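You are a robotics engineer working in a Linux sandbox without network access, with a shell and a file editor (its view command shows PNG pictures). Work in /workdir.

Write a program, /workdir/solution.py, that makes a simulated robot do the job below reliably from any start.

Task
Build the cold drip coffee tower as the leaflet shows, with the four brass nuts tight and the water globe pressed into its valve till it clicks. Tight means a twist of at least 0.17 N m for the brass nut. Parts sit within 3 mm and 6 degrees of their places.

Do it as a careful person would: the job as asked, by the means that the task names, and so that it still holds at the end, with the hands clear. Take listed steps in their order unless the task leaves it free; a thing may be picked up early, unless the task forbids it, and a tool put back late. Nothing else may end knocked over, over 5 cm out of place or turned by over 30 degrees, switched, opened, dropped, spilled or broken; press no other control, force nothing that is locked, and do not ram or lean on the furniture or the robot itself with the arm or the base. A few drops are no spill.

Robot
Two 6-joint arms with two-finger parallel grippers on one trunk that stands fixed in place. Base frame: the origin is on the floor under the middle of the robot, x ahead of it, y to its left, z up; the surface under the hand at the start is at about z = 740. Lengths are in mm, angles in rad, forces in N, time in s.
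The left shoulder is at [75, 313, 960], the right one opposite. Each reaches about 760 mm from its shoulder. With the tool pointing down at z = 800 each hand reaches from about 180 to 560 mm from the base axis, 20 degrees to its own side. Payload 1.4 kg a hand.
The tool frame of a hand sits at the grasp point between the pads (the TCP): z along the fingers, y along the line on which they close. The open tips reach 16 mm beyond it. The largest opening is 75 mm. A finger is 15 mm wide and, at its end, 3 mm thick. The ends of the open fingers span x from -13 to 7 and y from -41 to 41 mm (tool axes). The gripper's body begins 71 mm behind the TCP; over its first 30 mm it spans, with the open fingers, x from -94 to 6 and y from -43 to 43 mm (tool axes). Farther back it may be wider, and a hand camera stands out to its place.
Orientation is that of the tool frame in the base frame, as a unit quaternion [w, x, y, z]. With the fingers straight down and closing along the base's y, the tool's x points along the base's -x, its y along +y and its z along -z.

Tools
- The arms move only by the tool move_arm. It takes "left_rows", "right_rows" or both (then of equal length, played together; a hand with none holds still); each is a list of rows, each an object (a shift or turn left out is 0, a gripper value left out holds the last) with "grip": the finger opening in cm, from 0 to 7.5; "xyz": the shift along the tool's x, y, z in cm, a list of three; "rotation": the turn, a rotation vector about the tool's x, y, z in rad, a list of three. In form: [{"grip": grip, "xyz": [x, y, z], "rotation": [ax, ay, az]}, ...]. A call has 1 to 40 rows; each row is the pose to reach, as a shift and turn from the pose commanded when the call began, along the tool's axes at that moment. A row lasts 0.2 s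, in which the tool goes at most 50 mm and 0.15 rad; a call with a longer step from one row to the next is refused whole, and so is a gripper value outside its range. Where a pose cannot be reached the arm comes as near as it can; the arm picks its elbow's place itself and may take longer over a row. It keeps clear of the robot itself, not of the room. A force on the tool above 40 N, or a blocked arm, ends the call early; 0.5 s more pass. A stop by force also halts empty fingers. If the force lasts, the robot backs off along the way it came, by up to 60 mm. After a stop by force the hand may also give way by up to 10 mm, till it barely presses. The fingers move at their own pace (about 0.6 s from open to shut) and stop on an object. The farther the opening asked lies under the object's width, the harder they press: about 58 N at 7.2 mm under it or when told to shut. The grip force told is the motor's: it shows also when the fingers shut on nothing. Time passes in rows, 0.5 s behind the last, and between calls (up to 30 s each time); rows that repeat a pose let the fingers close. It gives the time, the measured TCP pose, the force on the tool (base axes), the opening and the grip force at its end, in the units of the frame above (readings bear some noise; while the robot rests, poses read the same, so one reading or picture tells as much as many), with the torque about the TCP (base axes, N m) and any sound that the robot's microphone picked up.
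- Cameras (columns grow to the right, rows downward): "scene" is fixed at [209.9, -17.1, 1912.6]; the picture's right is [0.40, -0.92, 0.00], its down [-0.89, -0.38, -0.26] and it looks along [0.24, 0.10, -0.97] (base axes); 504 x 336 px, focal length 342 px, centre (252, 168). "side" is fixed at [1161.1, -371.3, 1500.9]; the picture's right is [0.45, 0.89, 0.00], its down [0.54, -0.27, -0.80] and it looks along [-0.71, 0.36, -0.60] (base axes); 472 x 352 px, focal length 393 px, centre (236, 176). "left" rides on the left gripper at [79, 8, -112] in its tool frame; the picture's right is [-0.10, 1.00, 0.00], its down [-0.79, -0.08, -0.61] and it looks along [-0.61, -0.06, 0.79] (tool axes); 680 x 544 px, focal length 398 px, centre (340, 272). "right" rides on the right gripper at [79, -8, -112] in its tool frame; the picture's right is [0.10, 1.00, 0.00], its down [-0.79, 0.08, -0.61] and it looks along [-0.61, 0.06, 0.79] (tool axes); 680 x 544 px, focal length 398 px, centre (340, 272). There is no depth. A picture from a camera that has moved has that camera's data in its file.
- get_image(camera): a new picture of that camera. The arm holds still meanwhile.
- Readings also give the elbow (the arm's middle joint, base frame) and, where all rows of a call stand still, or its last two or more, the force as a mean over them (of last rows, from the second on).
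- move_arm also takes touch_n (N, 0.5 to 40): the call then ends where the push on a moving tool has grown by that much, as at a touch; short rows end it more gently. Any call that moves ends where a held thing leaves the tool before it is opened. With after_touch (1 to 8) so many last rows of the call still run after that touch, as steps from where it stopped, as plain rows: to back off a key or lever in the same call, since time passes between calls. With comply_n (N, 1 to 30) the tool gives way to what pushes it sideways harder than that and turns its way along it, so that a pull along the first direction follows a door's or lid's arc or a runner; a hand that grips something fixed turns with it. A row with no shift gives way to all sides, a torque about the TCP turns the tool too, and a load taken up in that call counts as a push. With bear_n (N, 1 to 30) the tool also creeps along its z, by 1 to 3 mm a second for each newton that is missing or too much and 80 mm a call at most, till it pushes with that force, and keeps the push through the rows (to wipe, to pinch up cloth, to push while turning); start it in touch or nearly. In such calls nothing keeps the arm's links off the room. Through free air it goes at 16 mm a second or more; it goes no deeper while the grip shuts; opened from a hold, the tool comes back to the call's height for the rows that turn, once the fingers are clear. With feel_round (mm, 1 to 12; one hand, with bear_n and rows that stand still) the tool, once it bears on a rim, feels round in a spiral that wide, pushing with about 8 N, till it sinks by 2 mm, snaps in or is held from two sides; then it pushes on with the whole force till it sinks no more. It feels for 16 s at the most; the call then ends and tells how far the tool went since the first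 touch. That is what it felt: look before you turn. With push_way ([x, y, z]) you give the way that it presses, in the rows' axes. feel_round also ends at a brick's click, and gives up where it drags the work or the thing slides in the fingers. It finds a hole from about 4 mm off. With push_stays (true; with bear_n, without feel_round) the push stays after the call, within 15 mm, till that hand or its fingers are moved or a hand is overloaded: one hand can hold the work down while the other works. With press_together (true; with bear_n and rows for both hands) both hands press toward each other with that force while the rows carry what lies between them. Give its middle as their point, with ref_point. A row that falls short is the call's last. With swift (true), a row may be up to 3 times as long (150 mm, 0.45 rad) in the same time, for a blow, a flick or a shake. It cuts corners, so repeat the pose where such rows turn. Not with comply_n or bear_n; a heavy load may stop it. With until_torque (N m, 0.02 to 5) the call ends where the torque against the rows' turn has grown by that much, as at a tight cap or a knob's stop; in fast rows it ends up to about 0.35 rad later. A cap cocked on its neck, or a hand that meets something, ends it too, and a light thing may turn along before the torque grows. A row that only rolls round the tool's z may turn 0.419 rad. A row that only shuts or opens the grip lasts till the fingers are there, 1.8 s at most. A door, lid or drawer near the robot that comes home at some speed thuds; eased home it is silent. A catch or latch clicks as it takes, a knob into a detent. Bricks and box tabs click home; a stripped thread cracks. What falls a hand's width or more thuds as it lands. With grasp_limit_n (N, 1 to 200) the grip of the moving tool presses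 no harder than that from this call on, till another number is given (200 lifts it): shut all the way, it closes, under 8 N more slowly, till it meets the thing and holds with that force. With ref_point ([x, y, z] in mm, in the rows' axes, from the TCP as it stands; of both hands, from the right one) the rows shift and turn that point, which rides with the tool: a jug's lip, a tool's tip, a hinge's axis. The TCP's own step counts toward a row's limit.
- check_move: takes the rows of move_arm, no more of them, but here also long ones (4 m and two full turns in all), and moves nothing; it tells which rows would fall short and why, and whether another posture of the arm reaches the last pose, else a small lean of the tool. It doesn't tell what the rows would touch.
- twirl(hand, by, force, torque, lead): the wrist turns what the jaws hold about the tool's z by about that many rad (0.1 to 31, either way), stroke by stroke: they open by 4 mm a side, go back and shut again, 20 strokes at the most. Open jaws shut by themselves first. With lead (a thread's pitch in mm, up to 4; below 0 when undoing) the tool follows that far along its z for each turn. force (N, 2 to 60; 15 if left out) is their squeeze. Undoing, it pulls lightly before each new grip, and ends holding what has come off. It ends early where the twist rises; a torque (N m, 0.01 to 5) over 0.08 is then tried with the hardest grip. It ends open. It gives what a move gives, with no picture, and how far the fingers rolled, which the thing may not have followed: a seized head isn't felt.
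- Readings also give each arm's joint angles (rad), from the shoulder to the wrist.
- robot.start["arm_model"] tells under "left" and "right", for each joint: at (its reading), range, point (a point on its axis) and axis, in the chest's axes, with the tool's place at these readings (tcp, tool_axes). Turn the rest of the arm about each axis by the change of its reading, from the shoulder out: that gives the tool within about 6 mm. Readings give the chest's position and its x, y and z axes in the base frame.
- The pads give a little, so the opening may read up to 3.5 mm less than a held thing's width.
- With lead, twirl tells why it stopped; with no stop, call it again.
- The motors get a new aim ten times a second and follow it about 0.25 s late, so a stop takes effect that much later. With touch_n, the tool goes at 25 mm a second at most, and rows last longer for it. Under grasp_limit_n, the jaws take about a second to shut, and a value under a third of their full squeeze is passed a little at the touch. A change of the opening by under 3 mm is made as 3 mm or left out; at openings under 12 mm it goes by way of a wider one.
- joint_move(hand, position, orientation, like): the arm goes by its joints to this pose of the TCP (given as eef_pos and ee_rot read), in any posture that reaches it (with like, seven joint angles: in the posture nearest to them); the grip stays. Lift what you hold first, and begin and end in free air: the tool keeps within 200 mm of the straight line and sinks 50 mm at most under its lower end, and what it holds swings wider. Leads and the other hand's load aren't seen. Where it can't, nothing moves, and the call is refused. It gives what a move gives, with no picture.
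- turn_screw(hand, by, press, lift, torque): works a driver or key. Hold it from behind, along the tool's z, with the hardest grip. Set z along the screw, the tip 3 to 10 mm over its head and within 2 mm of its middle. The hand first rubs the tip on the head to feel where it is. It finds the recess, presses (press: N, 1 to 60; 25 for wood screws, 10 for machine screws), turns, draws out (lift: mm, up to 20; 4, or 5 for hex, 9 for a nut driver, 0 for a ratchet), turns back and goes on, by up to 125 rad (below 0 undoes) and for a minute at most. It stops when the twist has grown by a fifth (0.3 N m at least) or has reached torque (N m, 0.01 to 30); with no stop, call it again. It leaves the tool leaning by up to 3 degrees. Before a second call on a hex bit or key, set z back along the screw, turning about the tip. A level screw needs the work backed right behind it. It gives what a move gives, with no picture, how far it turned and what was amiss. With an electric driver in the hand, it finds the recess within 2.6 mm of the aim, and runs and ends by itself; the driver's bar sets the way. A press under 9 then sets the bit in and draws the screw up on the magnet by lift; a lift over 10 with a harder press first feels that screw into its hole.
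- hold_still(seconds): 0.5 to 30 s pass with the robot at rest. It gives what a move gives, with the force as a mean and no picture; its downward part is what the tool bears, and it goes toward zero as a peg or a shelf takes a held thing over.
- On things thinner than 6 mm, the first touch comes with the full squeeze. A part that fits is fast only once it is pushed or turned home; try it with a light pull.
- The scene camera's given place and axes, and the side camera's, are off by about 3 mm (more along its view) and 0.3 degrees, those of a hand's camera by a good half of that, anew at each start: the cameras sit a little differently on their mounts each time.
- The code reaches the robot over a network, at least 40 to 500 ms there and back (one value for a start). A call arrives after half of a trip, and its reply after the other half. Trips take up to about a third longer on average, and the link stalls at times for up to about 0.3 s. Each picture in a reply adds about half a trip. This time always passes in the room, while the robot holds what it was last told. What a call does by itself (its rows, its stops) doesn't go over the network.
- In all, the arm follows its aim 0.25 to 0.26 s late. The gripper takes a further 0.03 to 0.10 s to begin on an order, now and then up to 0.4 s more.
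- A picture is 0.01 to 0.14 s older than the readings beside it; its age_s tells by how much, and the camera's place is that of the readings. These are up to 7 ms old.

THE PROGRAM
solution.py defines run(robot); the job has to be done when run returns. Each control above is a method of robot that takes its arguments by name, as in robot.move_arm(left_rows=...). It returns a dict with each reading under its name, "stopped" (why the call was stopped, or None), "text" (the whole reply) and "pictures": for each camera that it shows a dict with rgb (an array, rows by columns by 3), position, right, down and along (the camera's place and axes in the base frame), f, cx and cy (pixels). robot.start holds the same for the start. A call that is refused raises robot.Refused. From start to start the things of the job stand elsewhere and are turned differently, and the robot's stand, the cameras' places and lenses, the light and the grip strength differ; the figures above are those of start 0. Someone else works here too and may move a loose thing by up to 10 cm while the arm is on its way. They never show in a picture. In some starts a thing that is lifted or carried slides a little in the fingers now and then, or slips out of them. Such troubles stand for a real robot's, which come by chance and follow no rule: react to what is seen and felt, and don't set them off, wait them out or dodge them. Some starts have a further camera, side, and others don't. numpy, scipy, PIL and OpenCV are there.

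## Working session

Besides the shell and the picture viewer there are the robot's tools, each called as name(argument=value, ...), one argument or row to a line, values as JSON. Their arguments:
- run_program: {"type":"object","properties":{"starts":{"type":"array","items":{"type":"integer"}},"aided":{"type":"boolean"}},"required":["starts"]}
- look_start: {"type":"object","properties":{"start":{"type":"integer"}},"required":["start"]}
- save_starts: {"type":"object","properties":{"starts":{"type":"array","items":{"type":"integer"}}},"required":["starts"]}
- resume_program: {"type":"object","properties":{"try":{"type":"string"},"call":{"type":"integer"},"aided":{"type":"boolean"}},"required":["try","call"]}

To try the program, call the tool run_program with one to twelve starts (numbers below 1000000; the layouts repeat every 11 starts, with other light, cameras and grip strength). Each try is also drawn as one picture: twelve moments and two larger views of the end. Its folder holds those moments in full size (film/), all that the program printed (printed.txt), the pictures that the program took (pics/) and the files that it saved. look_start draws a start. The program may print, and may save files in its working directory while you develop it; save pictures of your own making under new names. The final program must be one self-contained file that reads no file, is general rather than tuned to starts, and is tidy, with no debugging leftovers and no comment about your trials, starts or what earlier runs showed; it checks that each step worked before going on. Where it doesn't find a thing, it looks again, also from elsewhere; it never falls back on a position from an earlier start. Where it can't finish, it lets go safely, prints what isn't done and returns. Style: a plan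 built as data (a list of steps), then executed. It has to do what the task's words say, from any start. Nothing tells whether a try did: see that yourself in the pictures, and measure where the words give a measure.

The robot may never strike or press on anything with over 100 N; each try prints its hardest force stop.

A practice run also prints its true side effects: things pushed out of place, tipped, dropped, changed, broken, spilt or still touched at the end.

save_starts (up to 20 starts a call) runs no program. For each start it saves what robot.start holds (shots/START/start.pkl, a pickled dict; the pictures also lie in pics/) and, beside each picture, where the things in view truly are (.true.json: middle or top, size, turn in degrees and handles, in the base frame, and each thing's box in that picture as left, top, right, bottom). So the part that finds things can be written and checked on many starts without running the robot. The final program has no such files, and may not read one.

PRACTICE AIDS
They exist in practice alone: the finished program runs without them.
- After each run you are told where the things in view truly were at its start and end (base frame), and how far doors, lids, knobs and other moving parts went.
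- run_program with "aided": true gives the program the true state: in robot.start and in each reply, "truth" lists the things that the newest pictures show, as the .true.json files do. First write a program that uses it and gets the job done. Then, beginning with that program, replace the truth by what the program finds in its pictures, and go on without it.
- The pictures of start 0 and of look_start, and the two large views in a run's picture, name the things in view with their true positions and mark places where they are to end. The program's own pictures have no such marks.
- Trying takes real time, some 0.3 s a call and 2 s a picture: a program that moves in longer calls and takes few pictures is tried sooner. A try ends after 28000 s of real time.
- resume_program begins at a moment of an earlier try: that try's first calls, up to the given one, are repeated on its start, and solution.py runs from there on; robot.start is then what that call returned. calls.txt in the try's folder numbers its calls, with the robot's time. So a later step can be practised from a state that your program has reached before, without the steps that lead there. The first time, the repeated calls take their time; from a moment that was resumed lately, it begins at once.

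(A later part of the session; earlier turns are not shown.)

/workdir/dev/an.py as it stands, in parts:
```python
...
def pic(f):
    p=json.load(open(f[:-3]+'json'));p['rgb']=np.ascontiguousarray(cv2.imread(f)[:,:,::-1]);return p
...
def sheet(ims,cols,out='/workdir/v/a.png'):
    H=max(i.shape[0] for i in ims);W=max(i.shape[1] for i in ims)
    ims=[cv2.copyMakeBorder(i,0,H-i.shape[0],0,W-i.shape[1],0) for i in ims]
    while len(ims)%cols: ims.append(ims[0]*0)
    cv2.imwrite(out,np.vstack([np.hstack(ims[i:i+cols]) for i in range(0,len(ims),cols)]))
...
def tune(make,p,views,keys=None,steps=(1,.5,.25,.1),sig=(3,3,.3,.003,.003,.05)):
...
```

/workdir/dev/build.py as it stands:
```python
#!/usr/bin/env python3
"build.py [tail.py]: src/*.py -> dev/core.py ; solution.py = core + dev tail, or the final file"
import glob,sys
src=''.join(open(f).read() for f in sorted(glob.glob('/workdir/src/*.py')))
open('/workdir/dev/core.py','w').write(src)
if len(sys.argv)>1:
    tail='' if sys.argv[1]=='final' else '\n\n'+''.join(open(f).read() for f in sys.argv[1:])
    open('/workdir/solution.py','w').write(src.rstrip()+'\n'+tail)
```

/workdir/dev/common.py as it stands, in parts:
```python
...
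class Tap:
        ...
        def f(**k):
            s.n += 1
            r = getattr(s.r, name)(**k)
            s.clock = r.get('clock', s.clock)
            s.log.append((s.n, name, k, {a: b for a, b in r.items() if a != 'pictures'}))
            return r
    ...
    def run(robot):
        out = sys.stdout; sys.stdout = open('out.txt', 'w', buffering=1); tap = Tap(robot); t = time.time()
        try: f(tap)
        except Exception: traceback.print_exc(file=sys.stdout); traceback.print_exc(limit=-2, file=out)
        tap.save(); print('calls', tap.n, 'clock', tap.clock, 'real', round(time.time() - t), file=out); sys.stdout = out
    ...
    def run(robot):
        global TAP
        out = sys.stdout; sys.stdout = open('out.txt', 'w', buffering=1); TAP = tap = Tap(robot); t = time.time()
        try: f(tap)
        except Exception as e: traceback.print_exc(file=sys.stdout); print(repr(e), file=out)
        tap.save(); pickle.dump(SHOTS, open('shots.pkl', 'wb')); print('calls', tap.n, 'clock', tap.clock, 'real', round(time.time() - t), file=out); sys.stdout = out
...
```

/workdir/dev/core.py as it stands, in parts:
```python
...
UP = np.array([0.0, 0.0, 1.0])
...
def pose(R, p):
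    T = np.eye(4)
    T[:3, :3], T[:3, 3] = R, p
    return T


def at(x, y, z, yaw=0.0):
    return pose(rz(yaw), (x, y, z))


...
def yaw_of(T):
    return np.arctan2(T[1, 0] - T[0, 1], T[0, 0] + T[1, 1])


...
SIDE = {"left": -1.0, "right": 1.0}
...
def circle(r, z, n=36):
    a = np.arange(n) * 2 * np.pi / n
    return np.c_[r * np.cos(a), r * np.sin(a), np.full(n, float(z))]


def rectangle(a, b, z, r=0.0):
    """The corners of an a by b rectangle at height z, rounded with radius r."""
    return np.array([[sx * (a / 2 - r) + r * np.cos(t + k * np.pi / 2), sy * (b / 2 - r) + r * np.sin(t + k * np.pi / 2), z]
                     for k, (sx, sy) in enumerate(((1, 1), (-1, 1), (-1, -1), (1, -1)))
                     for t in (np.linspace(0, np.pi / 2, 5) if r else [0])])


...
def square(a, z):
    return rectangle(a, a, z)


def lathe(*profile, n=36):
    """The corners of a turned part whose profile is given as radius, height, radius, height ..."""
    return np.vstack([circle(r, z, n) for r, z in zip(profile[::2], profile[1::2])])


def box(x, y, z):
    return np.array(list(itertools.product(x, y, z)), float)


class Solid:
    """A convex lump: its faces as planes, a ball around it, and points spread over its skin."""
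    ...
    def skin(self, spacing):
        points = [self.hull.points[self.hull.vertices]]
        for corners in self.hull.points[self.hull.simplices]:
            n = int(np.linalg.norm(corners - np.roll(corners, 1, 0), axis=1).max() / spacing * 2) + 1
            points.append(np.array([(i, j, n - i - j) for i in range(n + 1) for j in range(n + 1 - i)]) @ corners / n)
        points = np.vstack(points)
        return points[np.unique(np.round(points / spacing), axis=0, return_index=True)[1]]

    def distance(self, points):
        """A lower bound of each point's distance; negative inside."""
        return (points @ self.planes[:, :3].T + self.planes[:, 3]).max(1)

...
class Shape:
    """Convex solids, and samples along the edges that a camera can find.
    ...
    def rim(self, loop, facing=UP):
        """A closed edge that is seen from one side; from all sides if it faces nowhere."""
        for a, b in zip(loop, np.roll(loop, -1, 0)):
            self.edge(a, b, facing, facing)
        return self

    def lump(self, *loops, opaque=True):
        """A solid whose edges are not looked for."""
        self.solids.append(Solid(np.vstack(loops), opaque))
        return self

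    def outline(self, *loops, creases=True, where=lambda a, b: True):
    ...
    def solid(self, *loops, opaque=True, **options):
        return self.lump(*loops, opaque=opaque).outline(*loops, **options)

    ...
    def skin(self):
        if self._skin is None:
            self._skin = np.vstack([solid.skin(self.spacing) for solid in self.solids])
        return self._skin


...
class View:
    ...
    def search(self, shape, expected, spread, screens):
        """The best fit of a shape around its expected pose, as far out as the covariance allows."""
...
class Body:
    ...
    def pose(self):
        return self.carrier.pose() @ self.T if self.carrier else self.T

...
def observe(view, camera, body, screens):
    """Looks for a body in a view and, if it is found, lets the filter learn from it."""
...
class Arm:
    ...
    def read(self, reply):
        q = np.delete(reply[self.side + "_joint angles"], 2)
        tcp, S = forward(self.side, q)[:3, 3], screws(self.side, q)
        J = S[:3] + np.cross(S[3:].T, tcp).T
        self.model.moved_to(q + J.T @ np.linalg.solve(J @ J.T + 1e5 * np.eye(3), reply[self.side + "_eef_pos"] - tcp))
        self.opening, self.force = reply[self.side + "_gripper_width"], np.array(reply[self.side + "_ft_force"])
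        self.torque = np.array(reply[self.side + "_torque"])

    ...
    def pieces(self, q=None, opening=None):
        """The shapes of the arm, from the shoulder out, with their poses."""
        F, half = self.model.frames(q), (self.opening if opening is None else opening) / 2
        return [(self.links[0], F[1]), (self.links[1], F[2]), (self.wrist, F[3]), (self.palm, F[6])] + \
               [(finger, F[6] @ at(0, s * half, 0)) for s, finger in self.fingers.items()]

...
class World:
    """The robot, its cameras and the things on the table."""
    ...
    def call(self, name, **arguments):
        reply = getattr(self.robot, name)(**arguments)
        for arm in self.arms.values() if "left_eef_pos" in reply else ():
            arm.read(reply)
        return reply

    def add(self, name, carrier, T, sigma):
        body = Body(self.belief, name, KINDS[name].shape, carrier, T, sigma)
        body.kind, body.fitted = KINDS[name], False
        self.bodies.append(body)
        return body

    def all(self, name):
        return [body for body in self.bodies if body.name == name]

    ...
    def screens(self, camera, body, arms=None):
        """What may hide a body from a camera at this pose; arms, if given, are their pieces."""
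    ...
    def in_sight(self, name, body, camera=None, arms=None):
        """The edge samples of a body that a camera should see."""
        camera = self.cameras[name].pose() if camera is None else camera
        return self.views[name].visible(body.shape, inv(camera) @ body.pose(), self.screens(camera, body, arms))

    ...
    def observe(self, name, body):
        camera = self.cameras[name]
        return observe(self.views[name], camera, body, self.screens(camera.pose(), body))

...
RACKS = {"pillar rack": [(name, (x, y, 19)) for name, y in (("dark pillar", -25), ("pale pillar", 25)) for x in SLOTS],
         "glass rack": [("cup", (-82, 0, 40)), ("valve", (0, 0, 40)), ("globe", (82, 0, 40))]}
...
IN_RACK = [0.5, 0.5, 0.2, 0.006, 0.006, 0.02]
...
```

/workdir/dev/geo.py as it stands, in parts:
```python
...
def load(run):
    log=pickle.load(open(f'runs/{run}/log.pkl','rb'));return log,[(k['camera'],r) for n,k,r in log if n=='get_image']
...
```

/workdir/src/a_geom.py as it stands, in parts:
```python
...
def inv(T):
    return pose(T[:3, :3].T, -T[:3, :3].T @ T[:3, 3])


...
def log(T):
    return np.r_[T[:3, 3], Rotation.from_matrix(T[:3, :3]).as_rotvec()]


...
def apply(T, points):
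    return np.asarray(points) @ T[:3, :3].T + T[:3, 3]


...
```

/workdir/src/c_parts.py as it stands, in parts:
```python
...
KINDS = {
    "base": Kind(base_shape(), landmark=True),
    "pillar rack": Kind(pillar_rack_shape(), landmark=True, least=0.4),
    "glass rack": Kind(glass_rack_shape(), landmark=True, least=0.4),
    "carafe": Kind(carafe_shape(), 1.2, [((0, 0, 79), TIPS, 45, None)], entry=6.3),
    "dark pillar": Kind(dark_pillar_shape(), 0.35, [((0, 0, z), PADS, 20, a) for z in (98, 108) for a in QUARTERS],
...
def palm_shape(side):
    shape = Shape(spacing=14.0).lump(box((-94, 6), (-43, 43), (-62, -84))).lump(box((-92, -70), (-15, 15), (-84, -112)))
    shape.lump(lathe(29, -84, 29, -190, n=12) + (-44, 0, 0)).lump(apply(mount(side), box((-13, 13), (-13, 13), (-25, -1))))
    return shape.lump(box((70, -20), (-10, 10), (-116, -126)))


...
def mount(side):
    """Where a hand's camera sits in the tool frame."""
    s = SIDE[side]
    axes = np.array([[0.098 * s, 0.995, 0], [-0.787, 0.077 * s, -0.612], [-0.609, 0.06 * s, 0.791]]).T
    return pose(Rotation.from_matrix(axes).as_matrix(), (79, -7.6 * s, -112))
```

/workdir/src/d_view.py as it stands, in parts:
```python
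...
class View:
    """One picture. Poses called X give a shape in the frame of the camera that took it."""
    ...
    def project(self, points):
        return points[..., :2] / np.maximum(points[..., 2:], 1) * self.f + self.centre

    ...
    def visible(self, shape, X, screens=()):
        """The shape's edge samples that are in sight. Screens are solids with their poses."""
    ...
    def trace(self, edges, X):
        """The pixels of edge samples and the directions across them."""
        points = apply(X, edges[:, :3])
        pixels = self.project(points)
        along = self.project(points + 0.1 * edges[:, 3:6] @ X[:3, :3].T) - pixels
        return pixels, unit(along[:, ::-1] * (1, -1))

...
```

View /workdir/runs/012_start0/film.png

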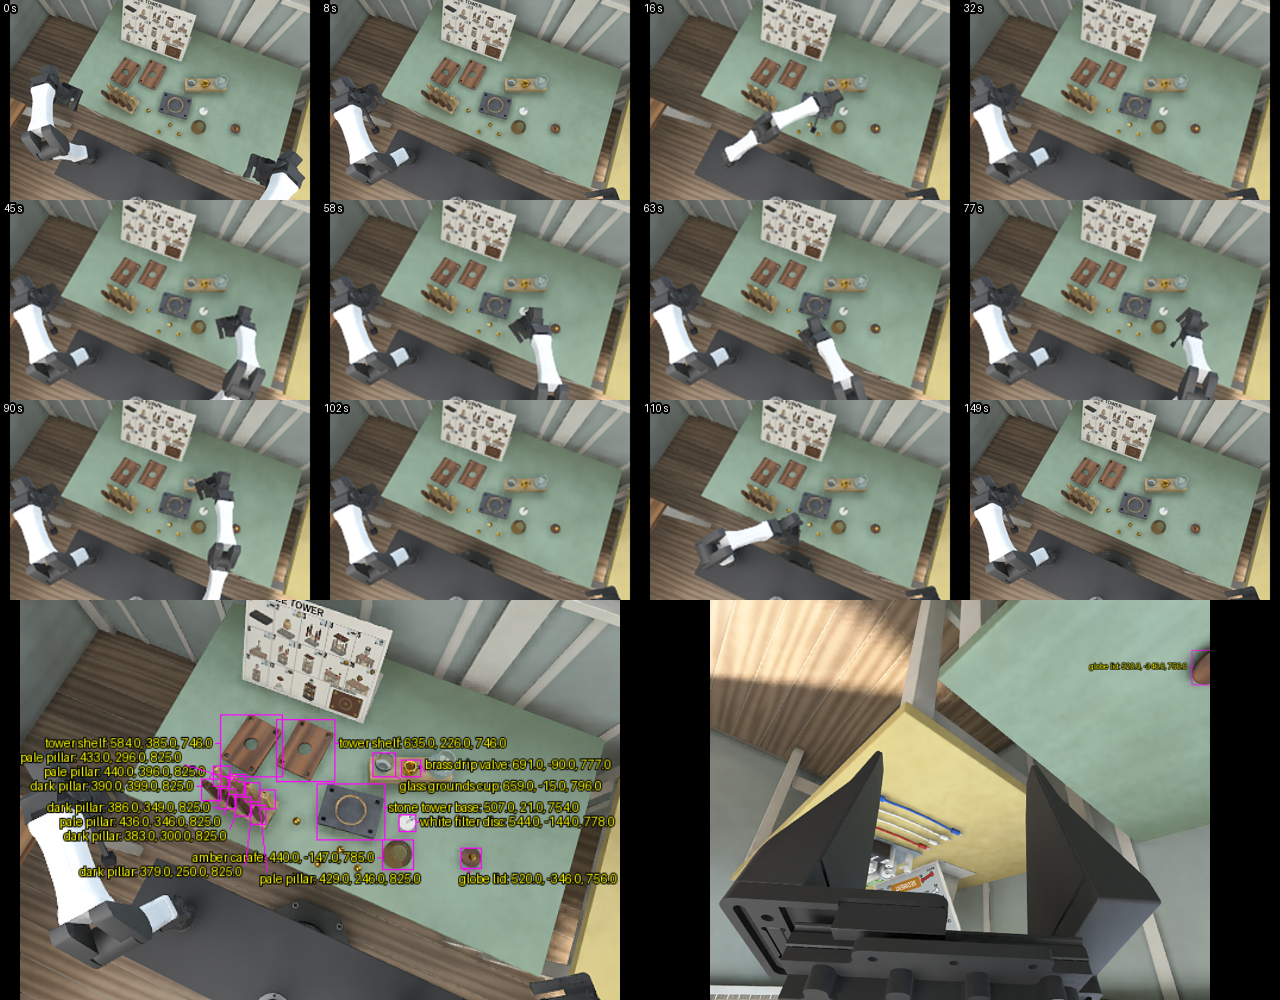

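```bash
cd /workdir && cat >> dev/an.py <<'EOF'
def shots(run):
    d=glob.glob(f'/workdir/runs/{run}*')[0] if '/' not in run else run
    S=pickle.load(open(d+'/shots.pkl','rb'))
    for s in S:
        s['file']=f"{d}/pics/{s['n']:03d}_{s['cam']}.png"
    return S
def shot_view(s): return View(pic(s['file']))
def shot_screens(s): return [(Solid(p.astype(float)),T) for p,T in s['screens']]
def crop(s,size=300,over=True,shape=None,X=None,pad=1.25):
    v=shot_view(s);X=s['X'] if X is None else X;sh=shape or KINDS[s['name']].shape
    u=v.project(apply(X,sh.skin()));c=(u.min(0)+u.max(0))/2;h=max((u.max(0)-u.min(0)).max()/2*pad,15);k=size/2/h
    M=np.array([[k,0,size/2-k*c[0]],[0,k,size/2-k*c[1]]])
    im=cv2.warpAffine(np.ascontiguousarray(v.rgb[:,:,::-1]),M,(size,size),flags=cv2.INTER_CUBIC)
    if over:
        px=s['px'] if shape is None and X is s['X'] else v.trace(v.visible(sh,X,shot_screens(s)),X)[0]
        for p in px: cv2.circle(im,tuple(np.round(((p-c)*k+size/2)*16).astype(int)),14,(255,0,255) if s['ok'] else (0,0,255),-1,cv2.LINE_AA,4)
    cv2.putText(im,f"{s['n']} {s['cam'][0]} {s['score']:.2f}",(2,12),0,.4,(0,255,255))
    return im
EOF
cat > dev/t.py <<'EOF'
from an import *
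import sys
names=sys.argv[1].split(',');ims=[]
for name in names:
  for r in ('012_start0','012_start4','012_start7'):
    S=[s for s in shots(r) if s['name']==name and s['cam']=='right' and s['n']>19]
    for s in S[:1]: ims+=[crop(s,330,False),crop(s,330)]
sheet(ims,6)
EOF
cd dev && python3 t.py carafe,nut,filter,lid
```

```text
Traceback (most recent call last):
  File "/workdir/dev/t.py", line 7, in <module>
    for s in S[:1]: ims+=[crop(s,330,False),crop(s,330)]
                          ~~~~^^^^^^^^^^^^^
  File "/workdir/dev/an.py", line 67, in crop
    v=shot_view(s);X=s['X'] if X is None else X;sh=shape or KINDS[s['name']].shape
  File "/workdir/dev/an.py", line 64, in shot_view
    def shot_view(s): return View(pic(s['file']))
                                  ~~~^^^^^^^^^^^
  File "/workdir/dev/an.py", line 6, in pic
    p=json.load(open(f[:-3]+'json'));p['rgb']=np.ascontiguousarray(cv2.imread(f)[:,:,::-1]);return p
                ~~~~^^^^^^^^^^^^^^^
FileNotFoundError: [Errno 2] No such file or directory: '/workdir/runs/012_start0/pics/025_right.json'
```

View /workdir/v/a.png

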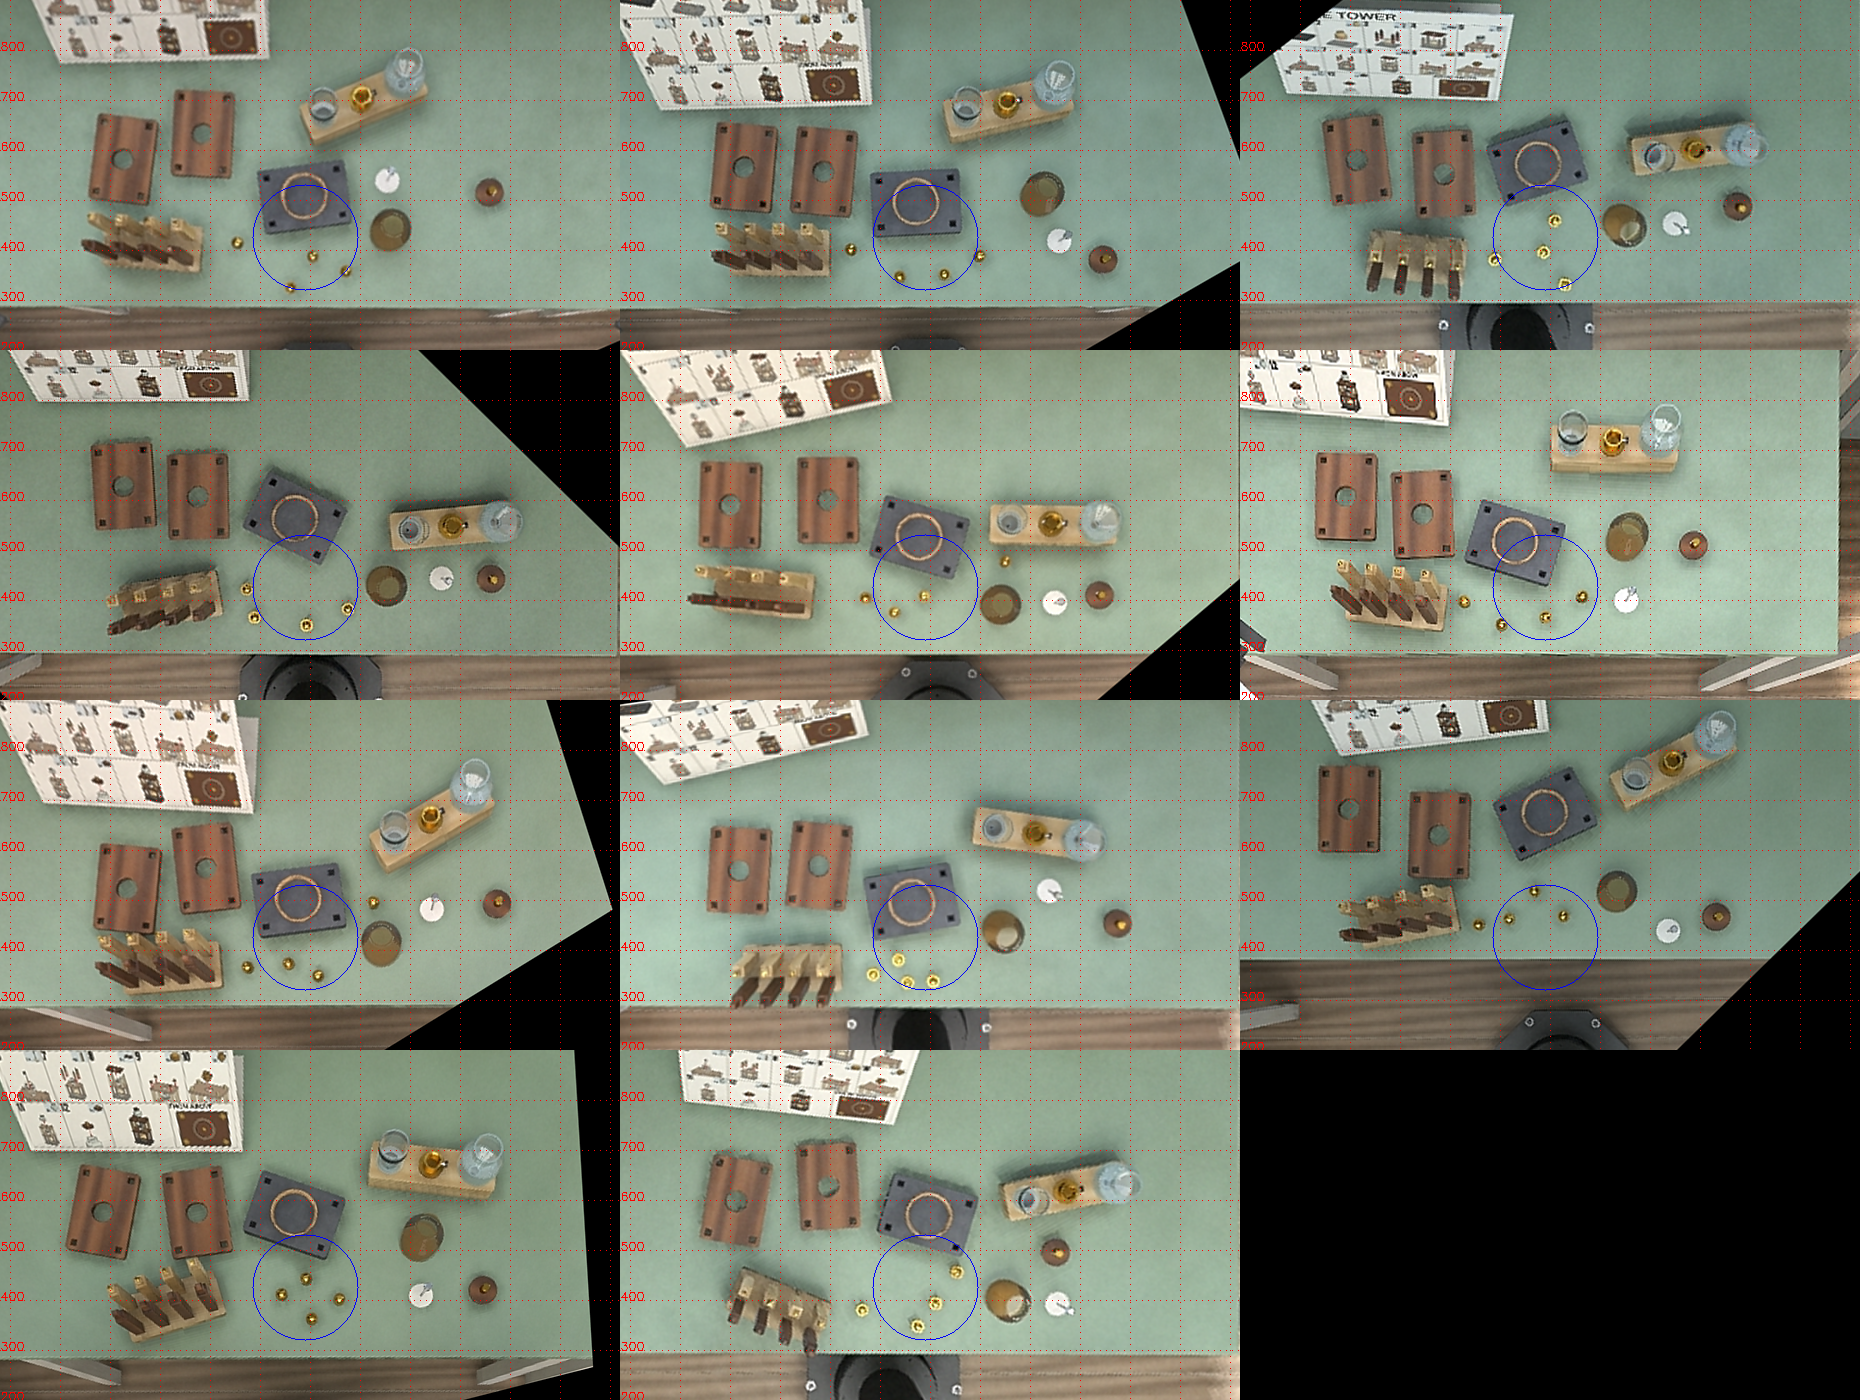

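```bash
cd /workdir && ls runs/012_start0/pics | tr '\n' ' '; ls runs/012_start0; head -30 runs/012_start0/calls.txt; cat runs/012_start0/pics/006_left.json 2>/dev/null
```

```text
000_left.json 000_left.png 000_right.json 000_right.png 000_scene.json 000_scene.png 000_side.json 000_side.png 006_scene.json 006_scene.png 009_left.json 009_left.png 012_left.json 012_left.png 014_left.json 014_left.png 019_right.json 019_right.png 021_right.json 021_right.png 024_right.json 024_right.png 028_right.json 028_right.png 031_right.json 031_right.png 033_right.json 033_right.png 036_right.json 036_right.png 038_right.json 038_right.png 041_right.json 041_right.png 043_right.json 043_right.png 046_right.json 046_right.png 048_right.json 048_right.png 051_right.json 051_right.png 053_right.json 053_right.png 056_right.json 056_right.png 058_right.json 058_right.png 061_right.json 061_right.png 066_left.json 066_left.png 068_left.json 068_left.png 071_left.json 071_left.png calls.txt
film
film.png
log.pkl
out.txt
pics
printed.txt
shots.pkl
solution.py
1 0.9 s joint_move
2 3.7 s move_arm
3 4.5 s joint_move
4 7.7 s move_arm
5 7.7 s get_image
6 15.8 s move_arm
7 16.0 s get_image
8 21.6 s move_arm
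9 21.6 s get_image
10 25.9 s move_arm
11 25.9 s get_image
12 32.4 s move_arm
13 38.8 s move_arm
14 38.9 s get_image
15 41.8 s move_arm
16 41.9 s get_image
17 44.7 s move_arm
18 44.7 s get_image
19 49.8 s move_arm
20 54.5 s move_arm
21 54.6 s get_image
22 57.7 s move_arm
23 57.8 s get_image
24 60.3 s move_arm
25 60.5 s get_image
26 62.9 s move_arm
27 63.0 s get_image
28 67.5 s move_arm
29 67.5 s get_image
30 71.5 s move_arm
```

```bash
cd /workdir && python3 - <<'EOF'
s=open('dev/an.py').read()
s=s.replace("""    for s in S:
        s['file']=f"{d}/pics/{s['n']:03d}_{s['cam']}.png"
""","""    ns=[e[0] for e in pickle.load(open(d+'/log.pkl','rb')) if e[1]=='get_image']
    fs=sorted(glob.glob(d+'/pics/*.png'),key=lambda f:int(f.split('/')[-1].split('_')[0]))[-len(ns):];m=dict(zip(ns,fs))
    for s in S: s['file']=m.get(s['n']) or m[max(n for n in ns if n<=s['n'])]
""")
open('dev/an.py','w').write(s)
EOF
cd dev && python3 t.py carafe,nut,filter,lid
```

```text
(no output)
```

View /workdir/v/a.png

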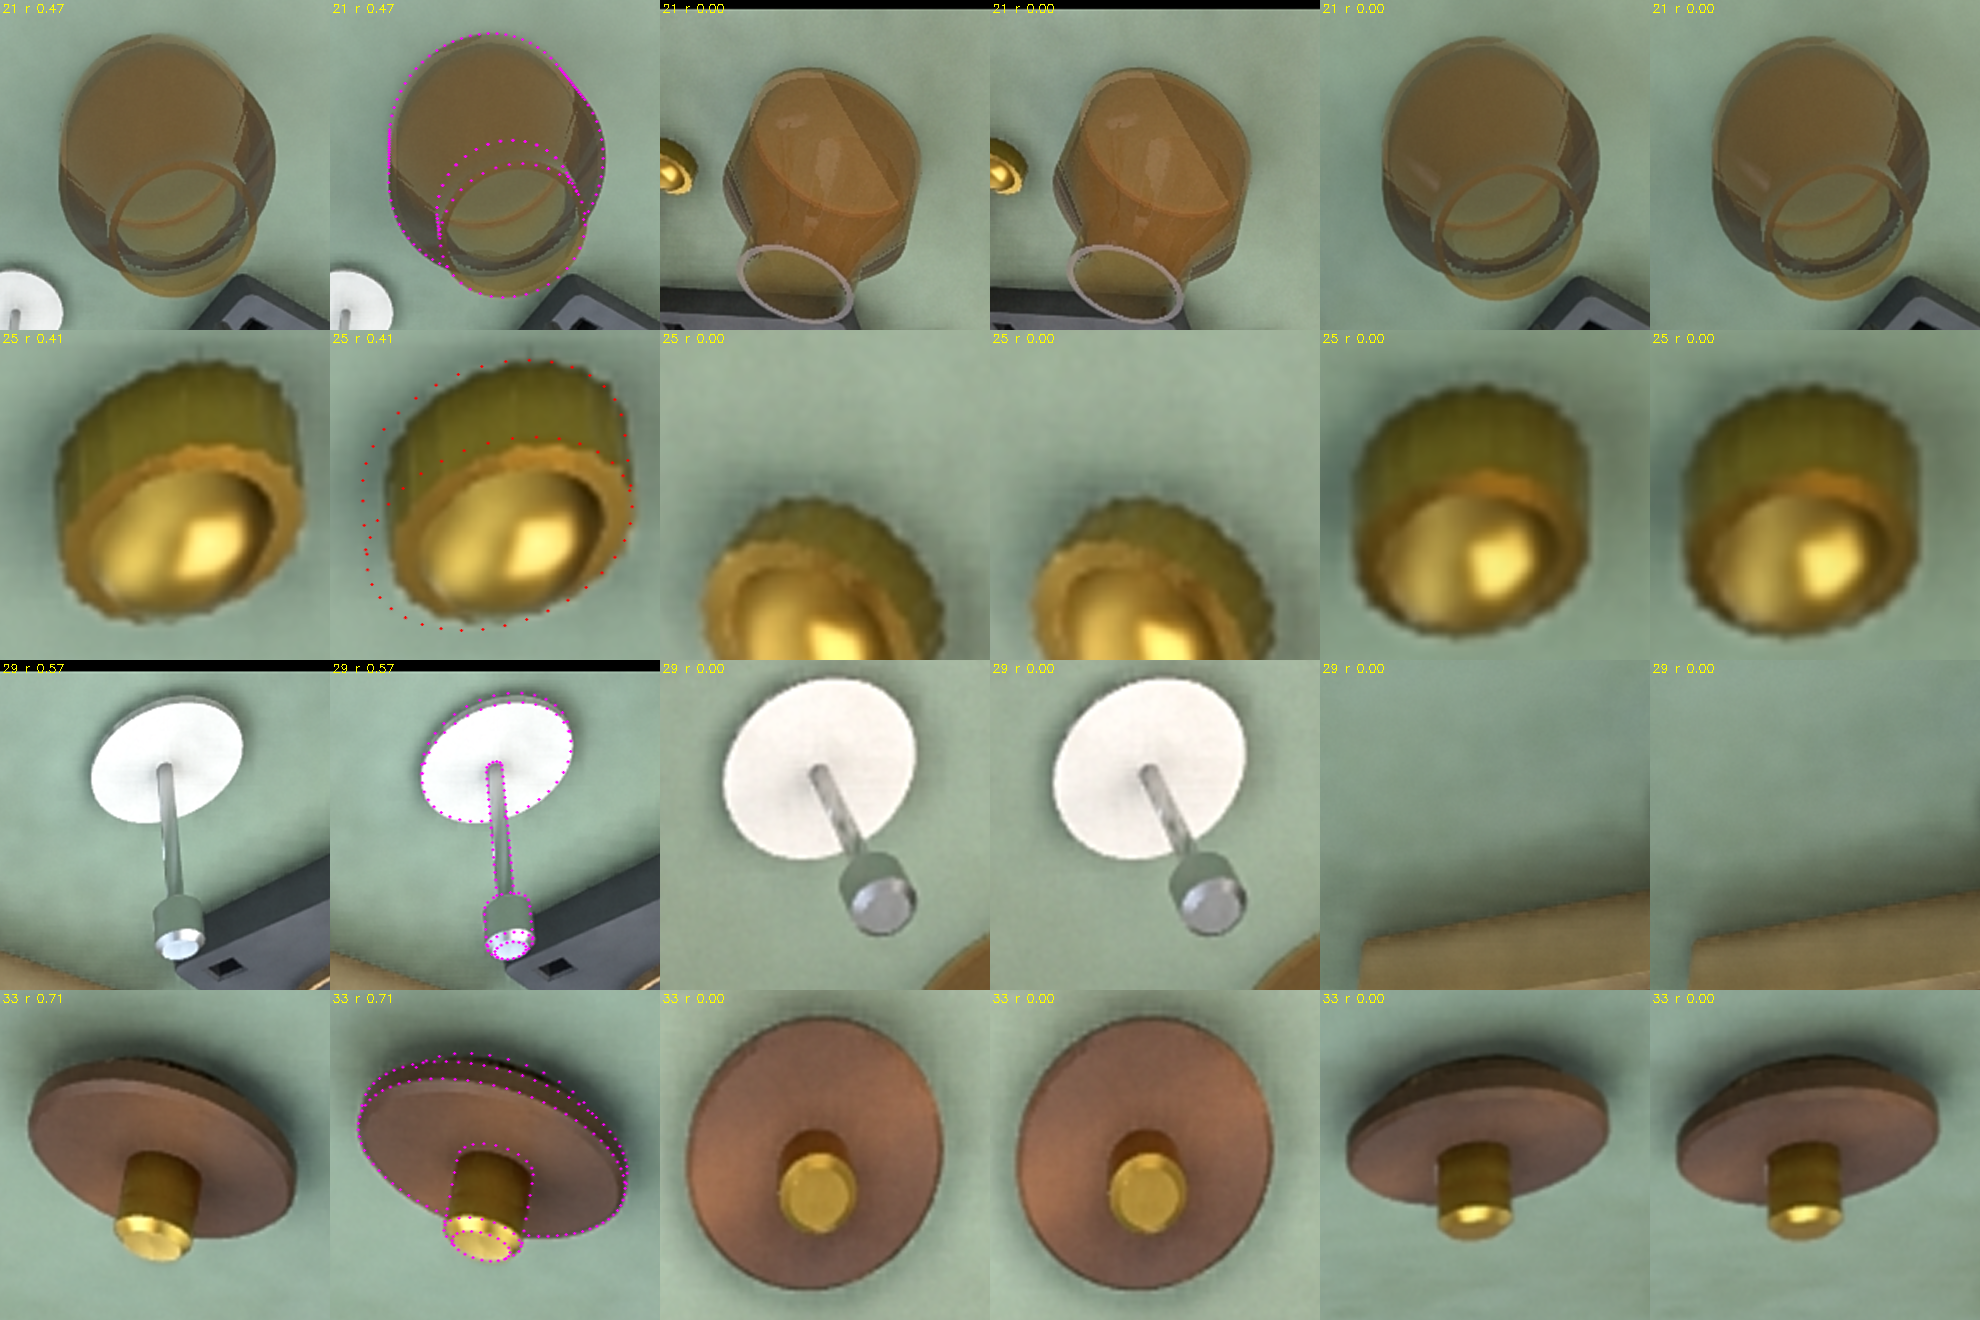

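```bash
cd /workdir && sed 's/  */ /g' runs/012_start4/out.txt | cut -c1-70 | sed -n 1,75p | awk '{printf "%s |", $0} NR%4==0{print ""}'; cd dev; python3 - <<'EOF'
from an import *
s=[s for s in shots('012_start4') if s['name']=='lid' and s['n']>19][0]
for so,T in shot_screens(s): print(so.distance(inv(T)[None,:3,3]))
EOF
```

```text
 scene base ok 0.90 s1 n606 d[-0.4 0.7 4.1] | scene pillar rack ok 0.82 s0 n218 d[ 0.4 -5.8 -0. ] | scene glass rack ok 0.67 s0 n329 d[-1.6 -1.4 -2.2] | scene shelf ok 0.80 s1 n413 d[-3.4 -2.2 4.7] |
 scene shelf ok 0.79 s0 n414 d[-1.6 -2.1 1.1] | scene carafe ok 0.80 s1 n186 d[ 5.9 -3.6 -2.5] | scene lid ok 0.87 s0 n169 d[ 1.7 -0.1 -0.2] | scene filter ok 0.82 s0 n129 d[-2.8 1.5 0.2] |
 scene nut ok 0.69 s0 n59 d[ 2.4 -0.2 -0.3] | scene nut ok 0.65 s0 n58 d[ 2.4 0.8 -0.3] | scene nut ok 0.55 s0 n59 d[-0.4 3.3 -0.1] | scene nut ok 0.61 s0 n59 d[ 0.3 -1.9 -0.1] |
 left base ok 0.75 s0 n568 d[ 1.9 -8.9 -2.9] | left glass rack ok 0.80 s1 n188 d[ 0.4 -0.6 0.1] | left shelf ok 0.86 s4 n195 d[1.2 2.2 0.4] | left cup ok 0.42 s8 n179 d[ 1.4 0.8 -0. ] |
 left valve ok 0.68 s13 n116 d[ 2.1 0.8 -1.1] | left globe NO 0.28 s5 n60 d[-1.6 -0.3 0.7] | left carafe ok 0.62 s2 n30 d[-0.4 -1.4 0.2] | left nut ok 0.47 s3 n60 d[ 1.9 0.3 -0. ] |
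 left base ok 0.78 s4 n582 d[-1.6 2.8 -1.5] | left shelf ok 0.75 s1 n325 d[ 0.4 -0.4 -0.3] | left pillar rack ok 0.76 s0 n215 d[-0.1 -0.4 -0.1] | left dark pillar ok 0.63 s8 n198 d[0.1 0.9 0.6] |
 left dark pillar ok 0.63 s5 n198 d[0.2 0.9 0. ] | left cup ok 0.56 s1 n97 d[ 0.4 -0.1 0.4] | left nut NO 0.45 s0 n59 d[-0.5 -0.3 0. ] | left nut ok 0.46 s2 n59 d[-1.2 -0.9 0.1] |
 left nut ok 0.49 s2 n59 d[ 1. -1.1 0. ] | left shelf ok 0.81 s4 n412 d[0.2 2.6 1. ] | left shelf ok 0.83 s2 n205 d[ 1.4 0.2 -0.3] | left base ok 0.87 s2 n184 d[-0.6 -0.2 -0.2] |
 right base ok 0.70 s2 n500 d[-3.4 6.9 1.5] | right shelf ok 0.84 s4 n313 d[-0.1 0.4 0.5] | right glass rack ok 0.81 s4 n101 d[ 0.5 -0.2 1. ] | right shelf ok 0.78 s0 n49 d[0. 0.1 0.1] |
 right cup ok 0.39 s6 n149 d[-1.2 1.2 0.6] | right glass rack ok 0.73 s6 n317 d[-1.7 -3.4 -3.3] | right base ok 0.73 s1 n153 d[ 0.6 -0.6 -0.6] | right cup ok 0.57 s8 n294 d[ 0.3 1. -0.4] |
 right valve ok 0.65 s21 n122 d[ 0.4 1.9 -0.6] | right globe NO 0.33 s1 n220 d[ 0.3 -0.2 0.2] | right lid ok 0.84 s7 n105 d[-0.1 -2.4 0.7] | right glass rack ok 0.68 s12 n149 d[-4.8 -4.9 0.5] |
 right globe NO  | right lid NO  | right filter NO  |[19 t58] edge 290.0 |
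[20 t64] carafe | right carafe NO  |[22 t69] carafe | right carafe NO  |
[24 t73] nut | right nut NO  |[26 t77] nut | right nut NO  |
[28 t81] filter | right filter NO  |[30 t85] filter | right filter NO  |
[32 t88] lid | right lid NO  |[34 t92] lid | right lid NO  |
[36 t97] cup | right cup NO  |[38 t101] cup | right cup NO  |
[40 t108] valve | right valve NO  |[42 t112] valve | right valve NO  |
[44 t116] globe | right globe NO  |[46 t122] globe |[283.271]
[319.268]
[263.268]
[-1.045]
```

```bash
cd /workdir && python3 - <<'EOF'
s=open('src/c_parts.py').read()
s=s.replace("""    shape.lump(lathe(29, -84, 29, -190, n=12) + (-44, 0, 0)).lump(apply(mount(side), box((-13, 13), (-13, 13), (-25, -1))))
    return shape.lump(box((70, -20), (-10, 10), (-116, -126)))""","""    shape.lump(apply(mount(side), box((-13, 13), (-13, 13), (-25, -1))), opaque=False)
    return shape.lump(lathe(29, -84, 29, -190, n=12) + (-44, 0, 0)).lump(box((70, -20), (-10, 10), (-116, -126)), opaque=False)""")
open('src/c_parts.py','w').write(s)
EOF
python3 dev/build.py; cd dev; cat > t.py <<'EOF'
from an import *
import sys
names=sys.argv[1].split(',');ims=[]
for name in names:
  for r,k in (('012_start0',0),('012_start0',1),('012_start4',0),('012_start7',0),('012_start7',1)):
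    S=[s for s in shots(r) if s['name']==name and s['cam']=='right' and s['n']>19]
    ims+=[crop(S[k],380,r=='012_start0' and k==0)]
sheet(ims,5)
EOF
python3 t.py cup,valve,globe
```

```text
(no output)
```

View /workdir/v/a.png

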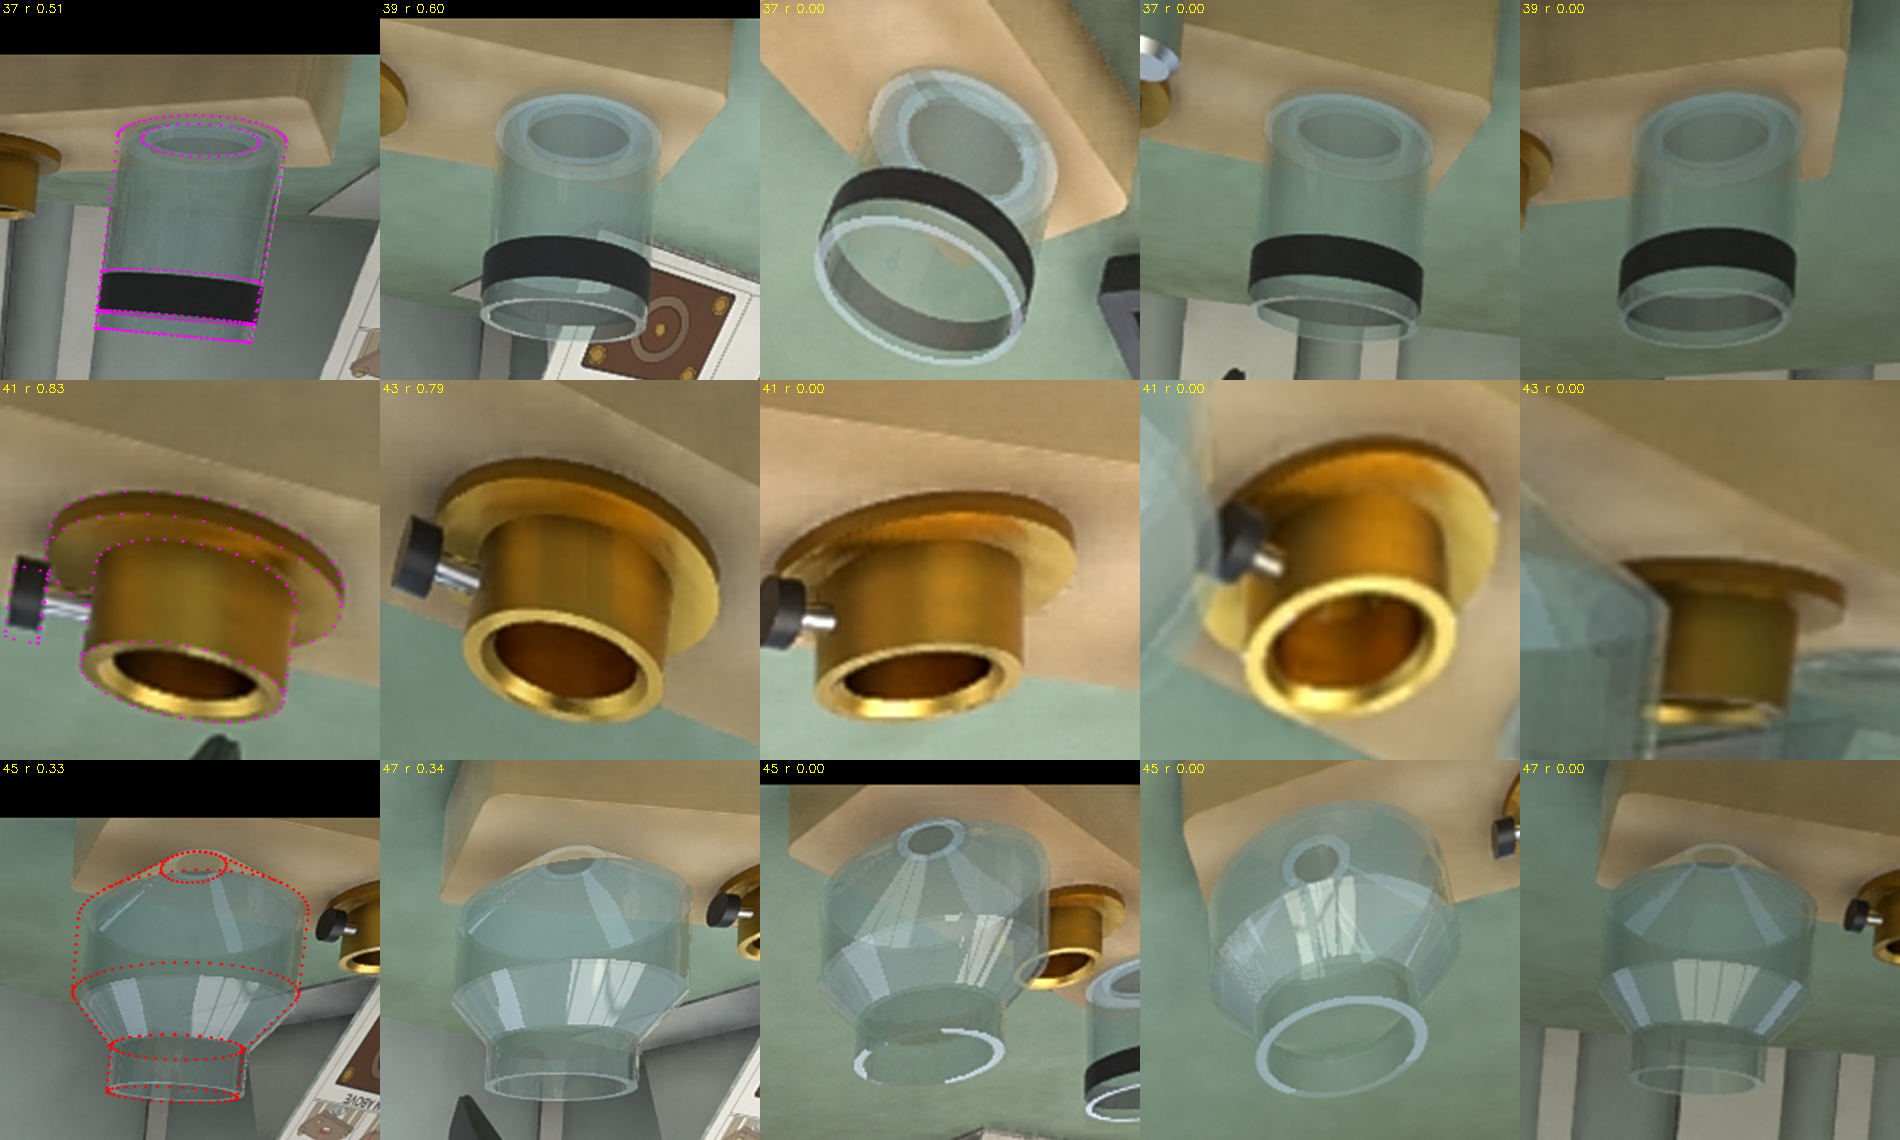

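```bash
cd /workdir/dev && cat > replay.py <<'EOF'
"replays a run's readings and pictures through the filter"
from an import *
import core
class R0:
    def __init__(s,start): s.start=start
def pictures(d):
    L=pickle.load(open(d+'/log.pkl','rb'));ns=[e[0] for e in L if e[1]=='get_image']
    fs=sorted(glob.glob(d+'/pics/*.png'),key=lambda f:int(f.split('/')[-1].split('_')[0]))[-len(ns):]
    return L,dict(zip(ns,fs))
def replay(run,passes=2,use=('base','shelf','dark pillar')):
    d='/workdir/runs/'+run;L,F=pictures(d);s=int(run.split('start')[1])
    st=pickle.load(open(f'/workdir/shots/{s%11}/start.pkl','rb'));w=World(R0(st));S=shots(d)
    first=[x for x in S if x['cam']=='scene'];first=[x for x in first if x['n']==first[0]['n']]
    for x in first:
        b=w.add(x['name'],None,(lambda T:at(*T[:2,3],740,yaw_of(T)))(x['C']@x['X']),[3,3,.15,.001,.001,.03])
        for part,spot in RACKS.get(x['name'],()): w.add(part,b,at(*spot),IN_RACK)
    for p in range(passes):
        out=[]
        for n,name,k,r in L:
            if 'left_eef_pos' in r:
                for a in w.arms.values(): a.read(r)
            if n in F and k['camera'] in SIDE:
                c=k['camera'];w.views[c]=View(pic(F[n]))
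                bs=sorted([(len(w.in_sight(c,b)),i) for i,b in enumerate(w.bodies) if b.name in use],reverse=True)
                ok=sum(w.observe(c,w.bodies[i]) is not None for m,i in bs[:5] if m>60)
                C=w.cameras[c].pose()
                out.append(dict(n=n,cam=c,view=w.views[c],C=C,marks=ok,arms=[p for a in w.arms.values() for p in a.pieces()]))
    return w,out
if __name__=='__main__':
    R={r:replay(r) for r in ('012_start0','012_start4','012_start7')}
    for w,o in R.values(): w.robot=None
    pickle.dump(R,open('/tmp/replay.pkl','wb'))
    for w,o in R.values(): print([x['marks'] for x in o])
EOF
time python3 replay.py
cat > tunes.py <<'EOF'
from replay import *
import sys
R=pickle.load(open('/tmp/replay.pkl','rb'))
def views(name,least=40,skip=()):
    out=[]
    for r,(w,O) in R.items():
        if (r,name) in skip: continue
        for b in w.all(name):
            for o in O:
                X=inv(o['C'])@b.pose();sc=w.screens(o['C'],b,o['arms'])
                if len(o['view'].visible(b.shape,X,sc))>least and np.linalg.norm(X[:3,3])<480 and o['marks']:
                    f=o['view'].search(b.shape,X,np.diag(np.square([3,3,.3,.002,.002,.03])),sc)
                    if f and f.score>.25: out.append([o['view'],f.X,sc])
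    print(name,len(out));return out
which=sys.argv[1]
if which=='a':
  tune(lambda a,b,h,r:Shape().solid(rectangle(a,b,0,r),rectangle(a,b,h,r)),dict(a=244,b=72,h=40,r=6),views('glass rack',150),sig=(3,3,.2,.002,.002,.05))
  tune(lambda a,b,h,r:Shape().solid(rectangle(a,b,0,r),rectangle(a,b,h,r)),dict(a=190,b=90,h=19,r=6),views('pillar rack',120),sig=(3,3,.2,.002,.002,.05))
  tune(lambda r,h:Shape(2.).solid(lathe(r,0,r,h)).lump(lathe(9,h,7,h+3,2,h+5)),dict(r=12,h=10),views('nut')[:24],sig=(3,3,.2,.002,.002,.05))
  tune(lambda r,a,b,k,h,c,p:Shape().solid(lathe(r,a,r,b)).solid(lathe(k,b,k,h-c,k-c,h,n=20)).solid(lathe(p,0,p,a)),dict(r=28,a=8,b=12,k=8,h=32,c=2,p=21),views('lid'),sig=(3,3,.2,.002,.002,.05))
else:
  tune(lambda r,t,s,a,k,h,c:Shape().solid(lathe(r,0,r,t)).solid(lathe(s,t,s,a,n=12)).solid(lathe(k,a,k,h-c,k-c,h,n=16)),dict(r=23.5,t=4,s=2.5,a=60,k=6.5,h=76,c=2),views('filter',skip=[('012_start7','filter')]),sig=(3,3,.2,.002,.002,.05))
  tune(lambda r,a,b,k,h,f:Shape().outline(lathe(r-f,0,r,f,r,a,k,b),creases=False).outline(lathe(k,b,k,h),creases=False,where=upright_edges).rim(circle(k,h),0*UP),dict(r=39,a=45,b=70,k=22.5,h=90,f=1),views('carafe'),sig=(3,3,.2,.002,.002,.05))
EOF
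(python3 tunes.py a > /tmp/a.txt &  python3 tunes.py b > /tmp/b.txt; wait; cat /tmp/a.txt /tmp/b.txt)
```

```text
[2, 5, 2, 5, 3, 2, 2, 3, 4, 2, 3, 1, 0, 0, 0, 2, 3, 3, 0, 0, 1, 1, 5]
[2, 5, 3, 2, 1, 0, 5, 2, 3, 5, 3, 2, 0, 1, 3, 3, 0, 2, 3, 0, 1, 3, 5, 5]
[2, 5, 3, 3, 0, 0, 3, 4, 5, 4, 0, 1, 0, 3, 0, 0, 0, 3, 0, 0, 1, 2, 5, 5]
glass rack 23
0.724 {'a': 244.45, 'b': 72.1, 'h': 40, 'r': 5.85}
pillar rack 8
0.784 {'a': 190.1, 'b': 90, 'h': 18.75, 'r': 6.5}
nut 74
0.814 {'r': 11.9, 'h': 10.45}
lid 8
0.811 {'r': 28.25, 'a': 8.0, 'b': 12.5, 'k': 8.1, 'h': 32.25, 'c': 2, 'p': 20.25}
filter 13
0.77 {'r': 24.1, 't': 4, 's': 2.5, 'a': 61.7, 'k': 7.25, 'h': 76, 'c': 2.1}
carafe 20
0.615 {'r': 39, 'a': 44.15, 'b': 67, 'k': 23.0, 'h': 90.4, 'f': 1.2}
real	0m16.472s
user	0m25.297s
sys	0m2.316s
```

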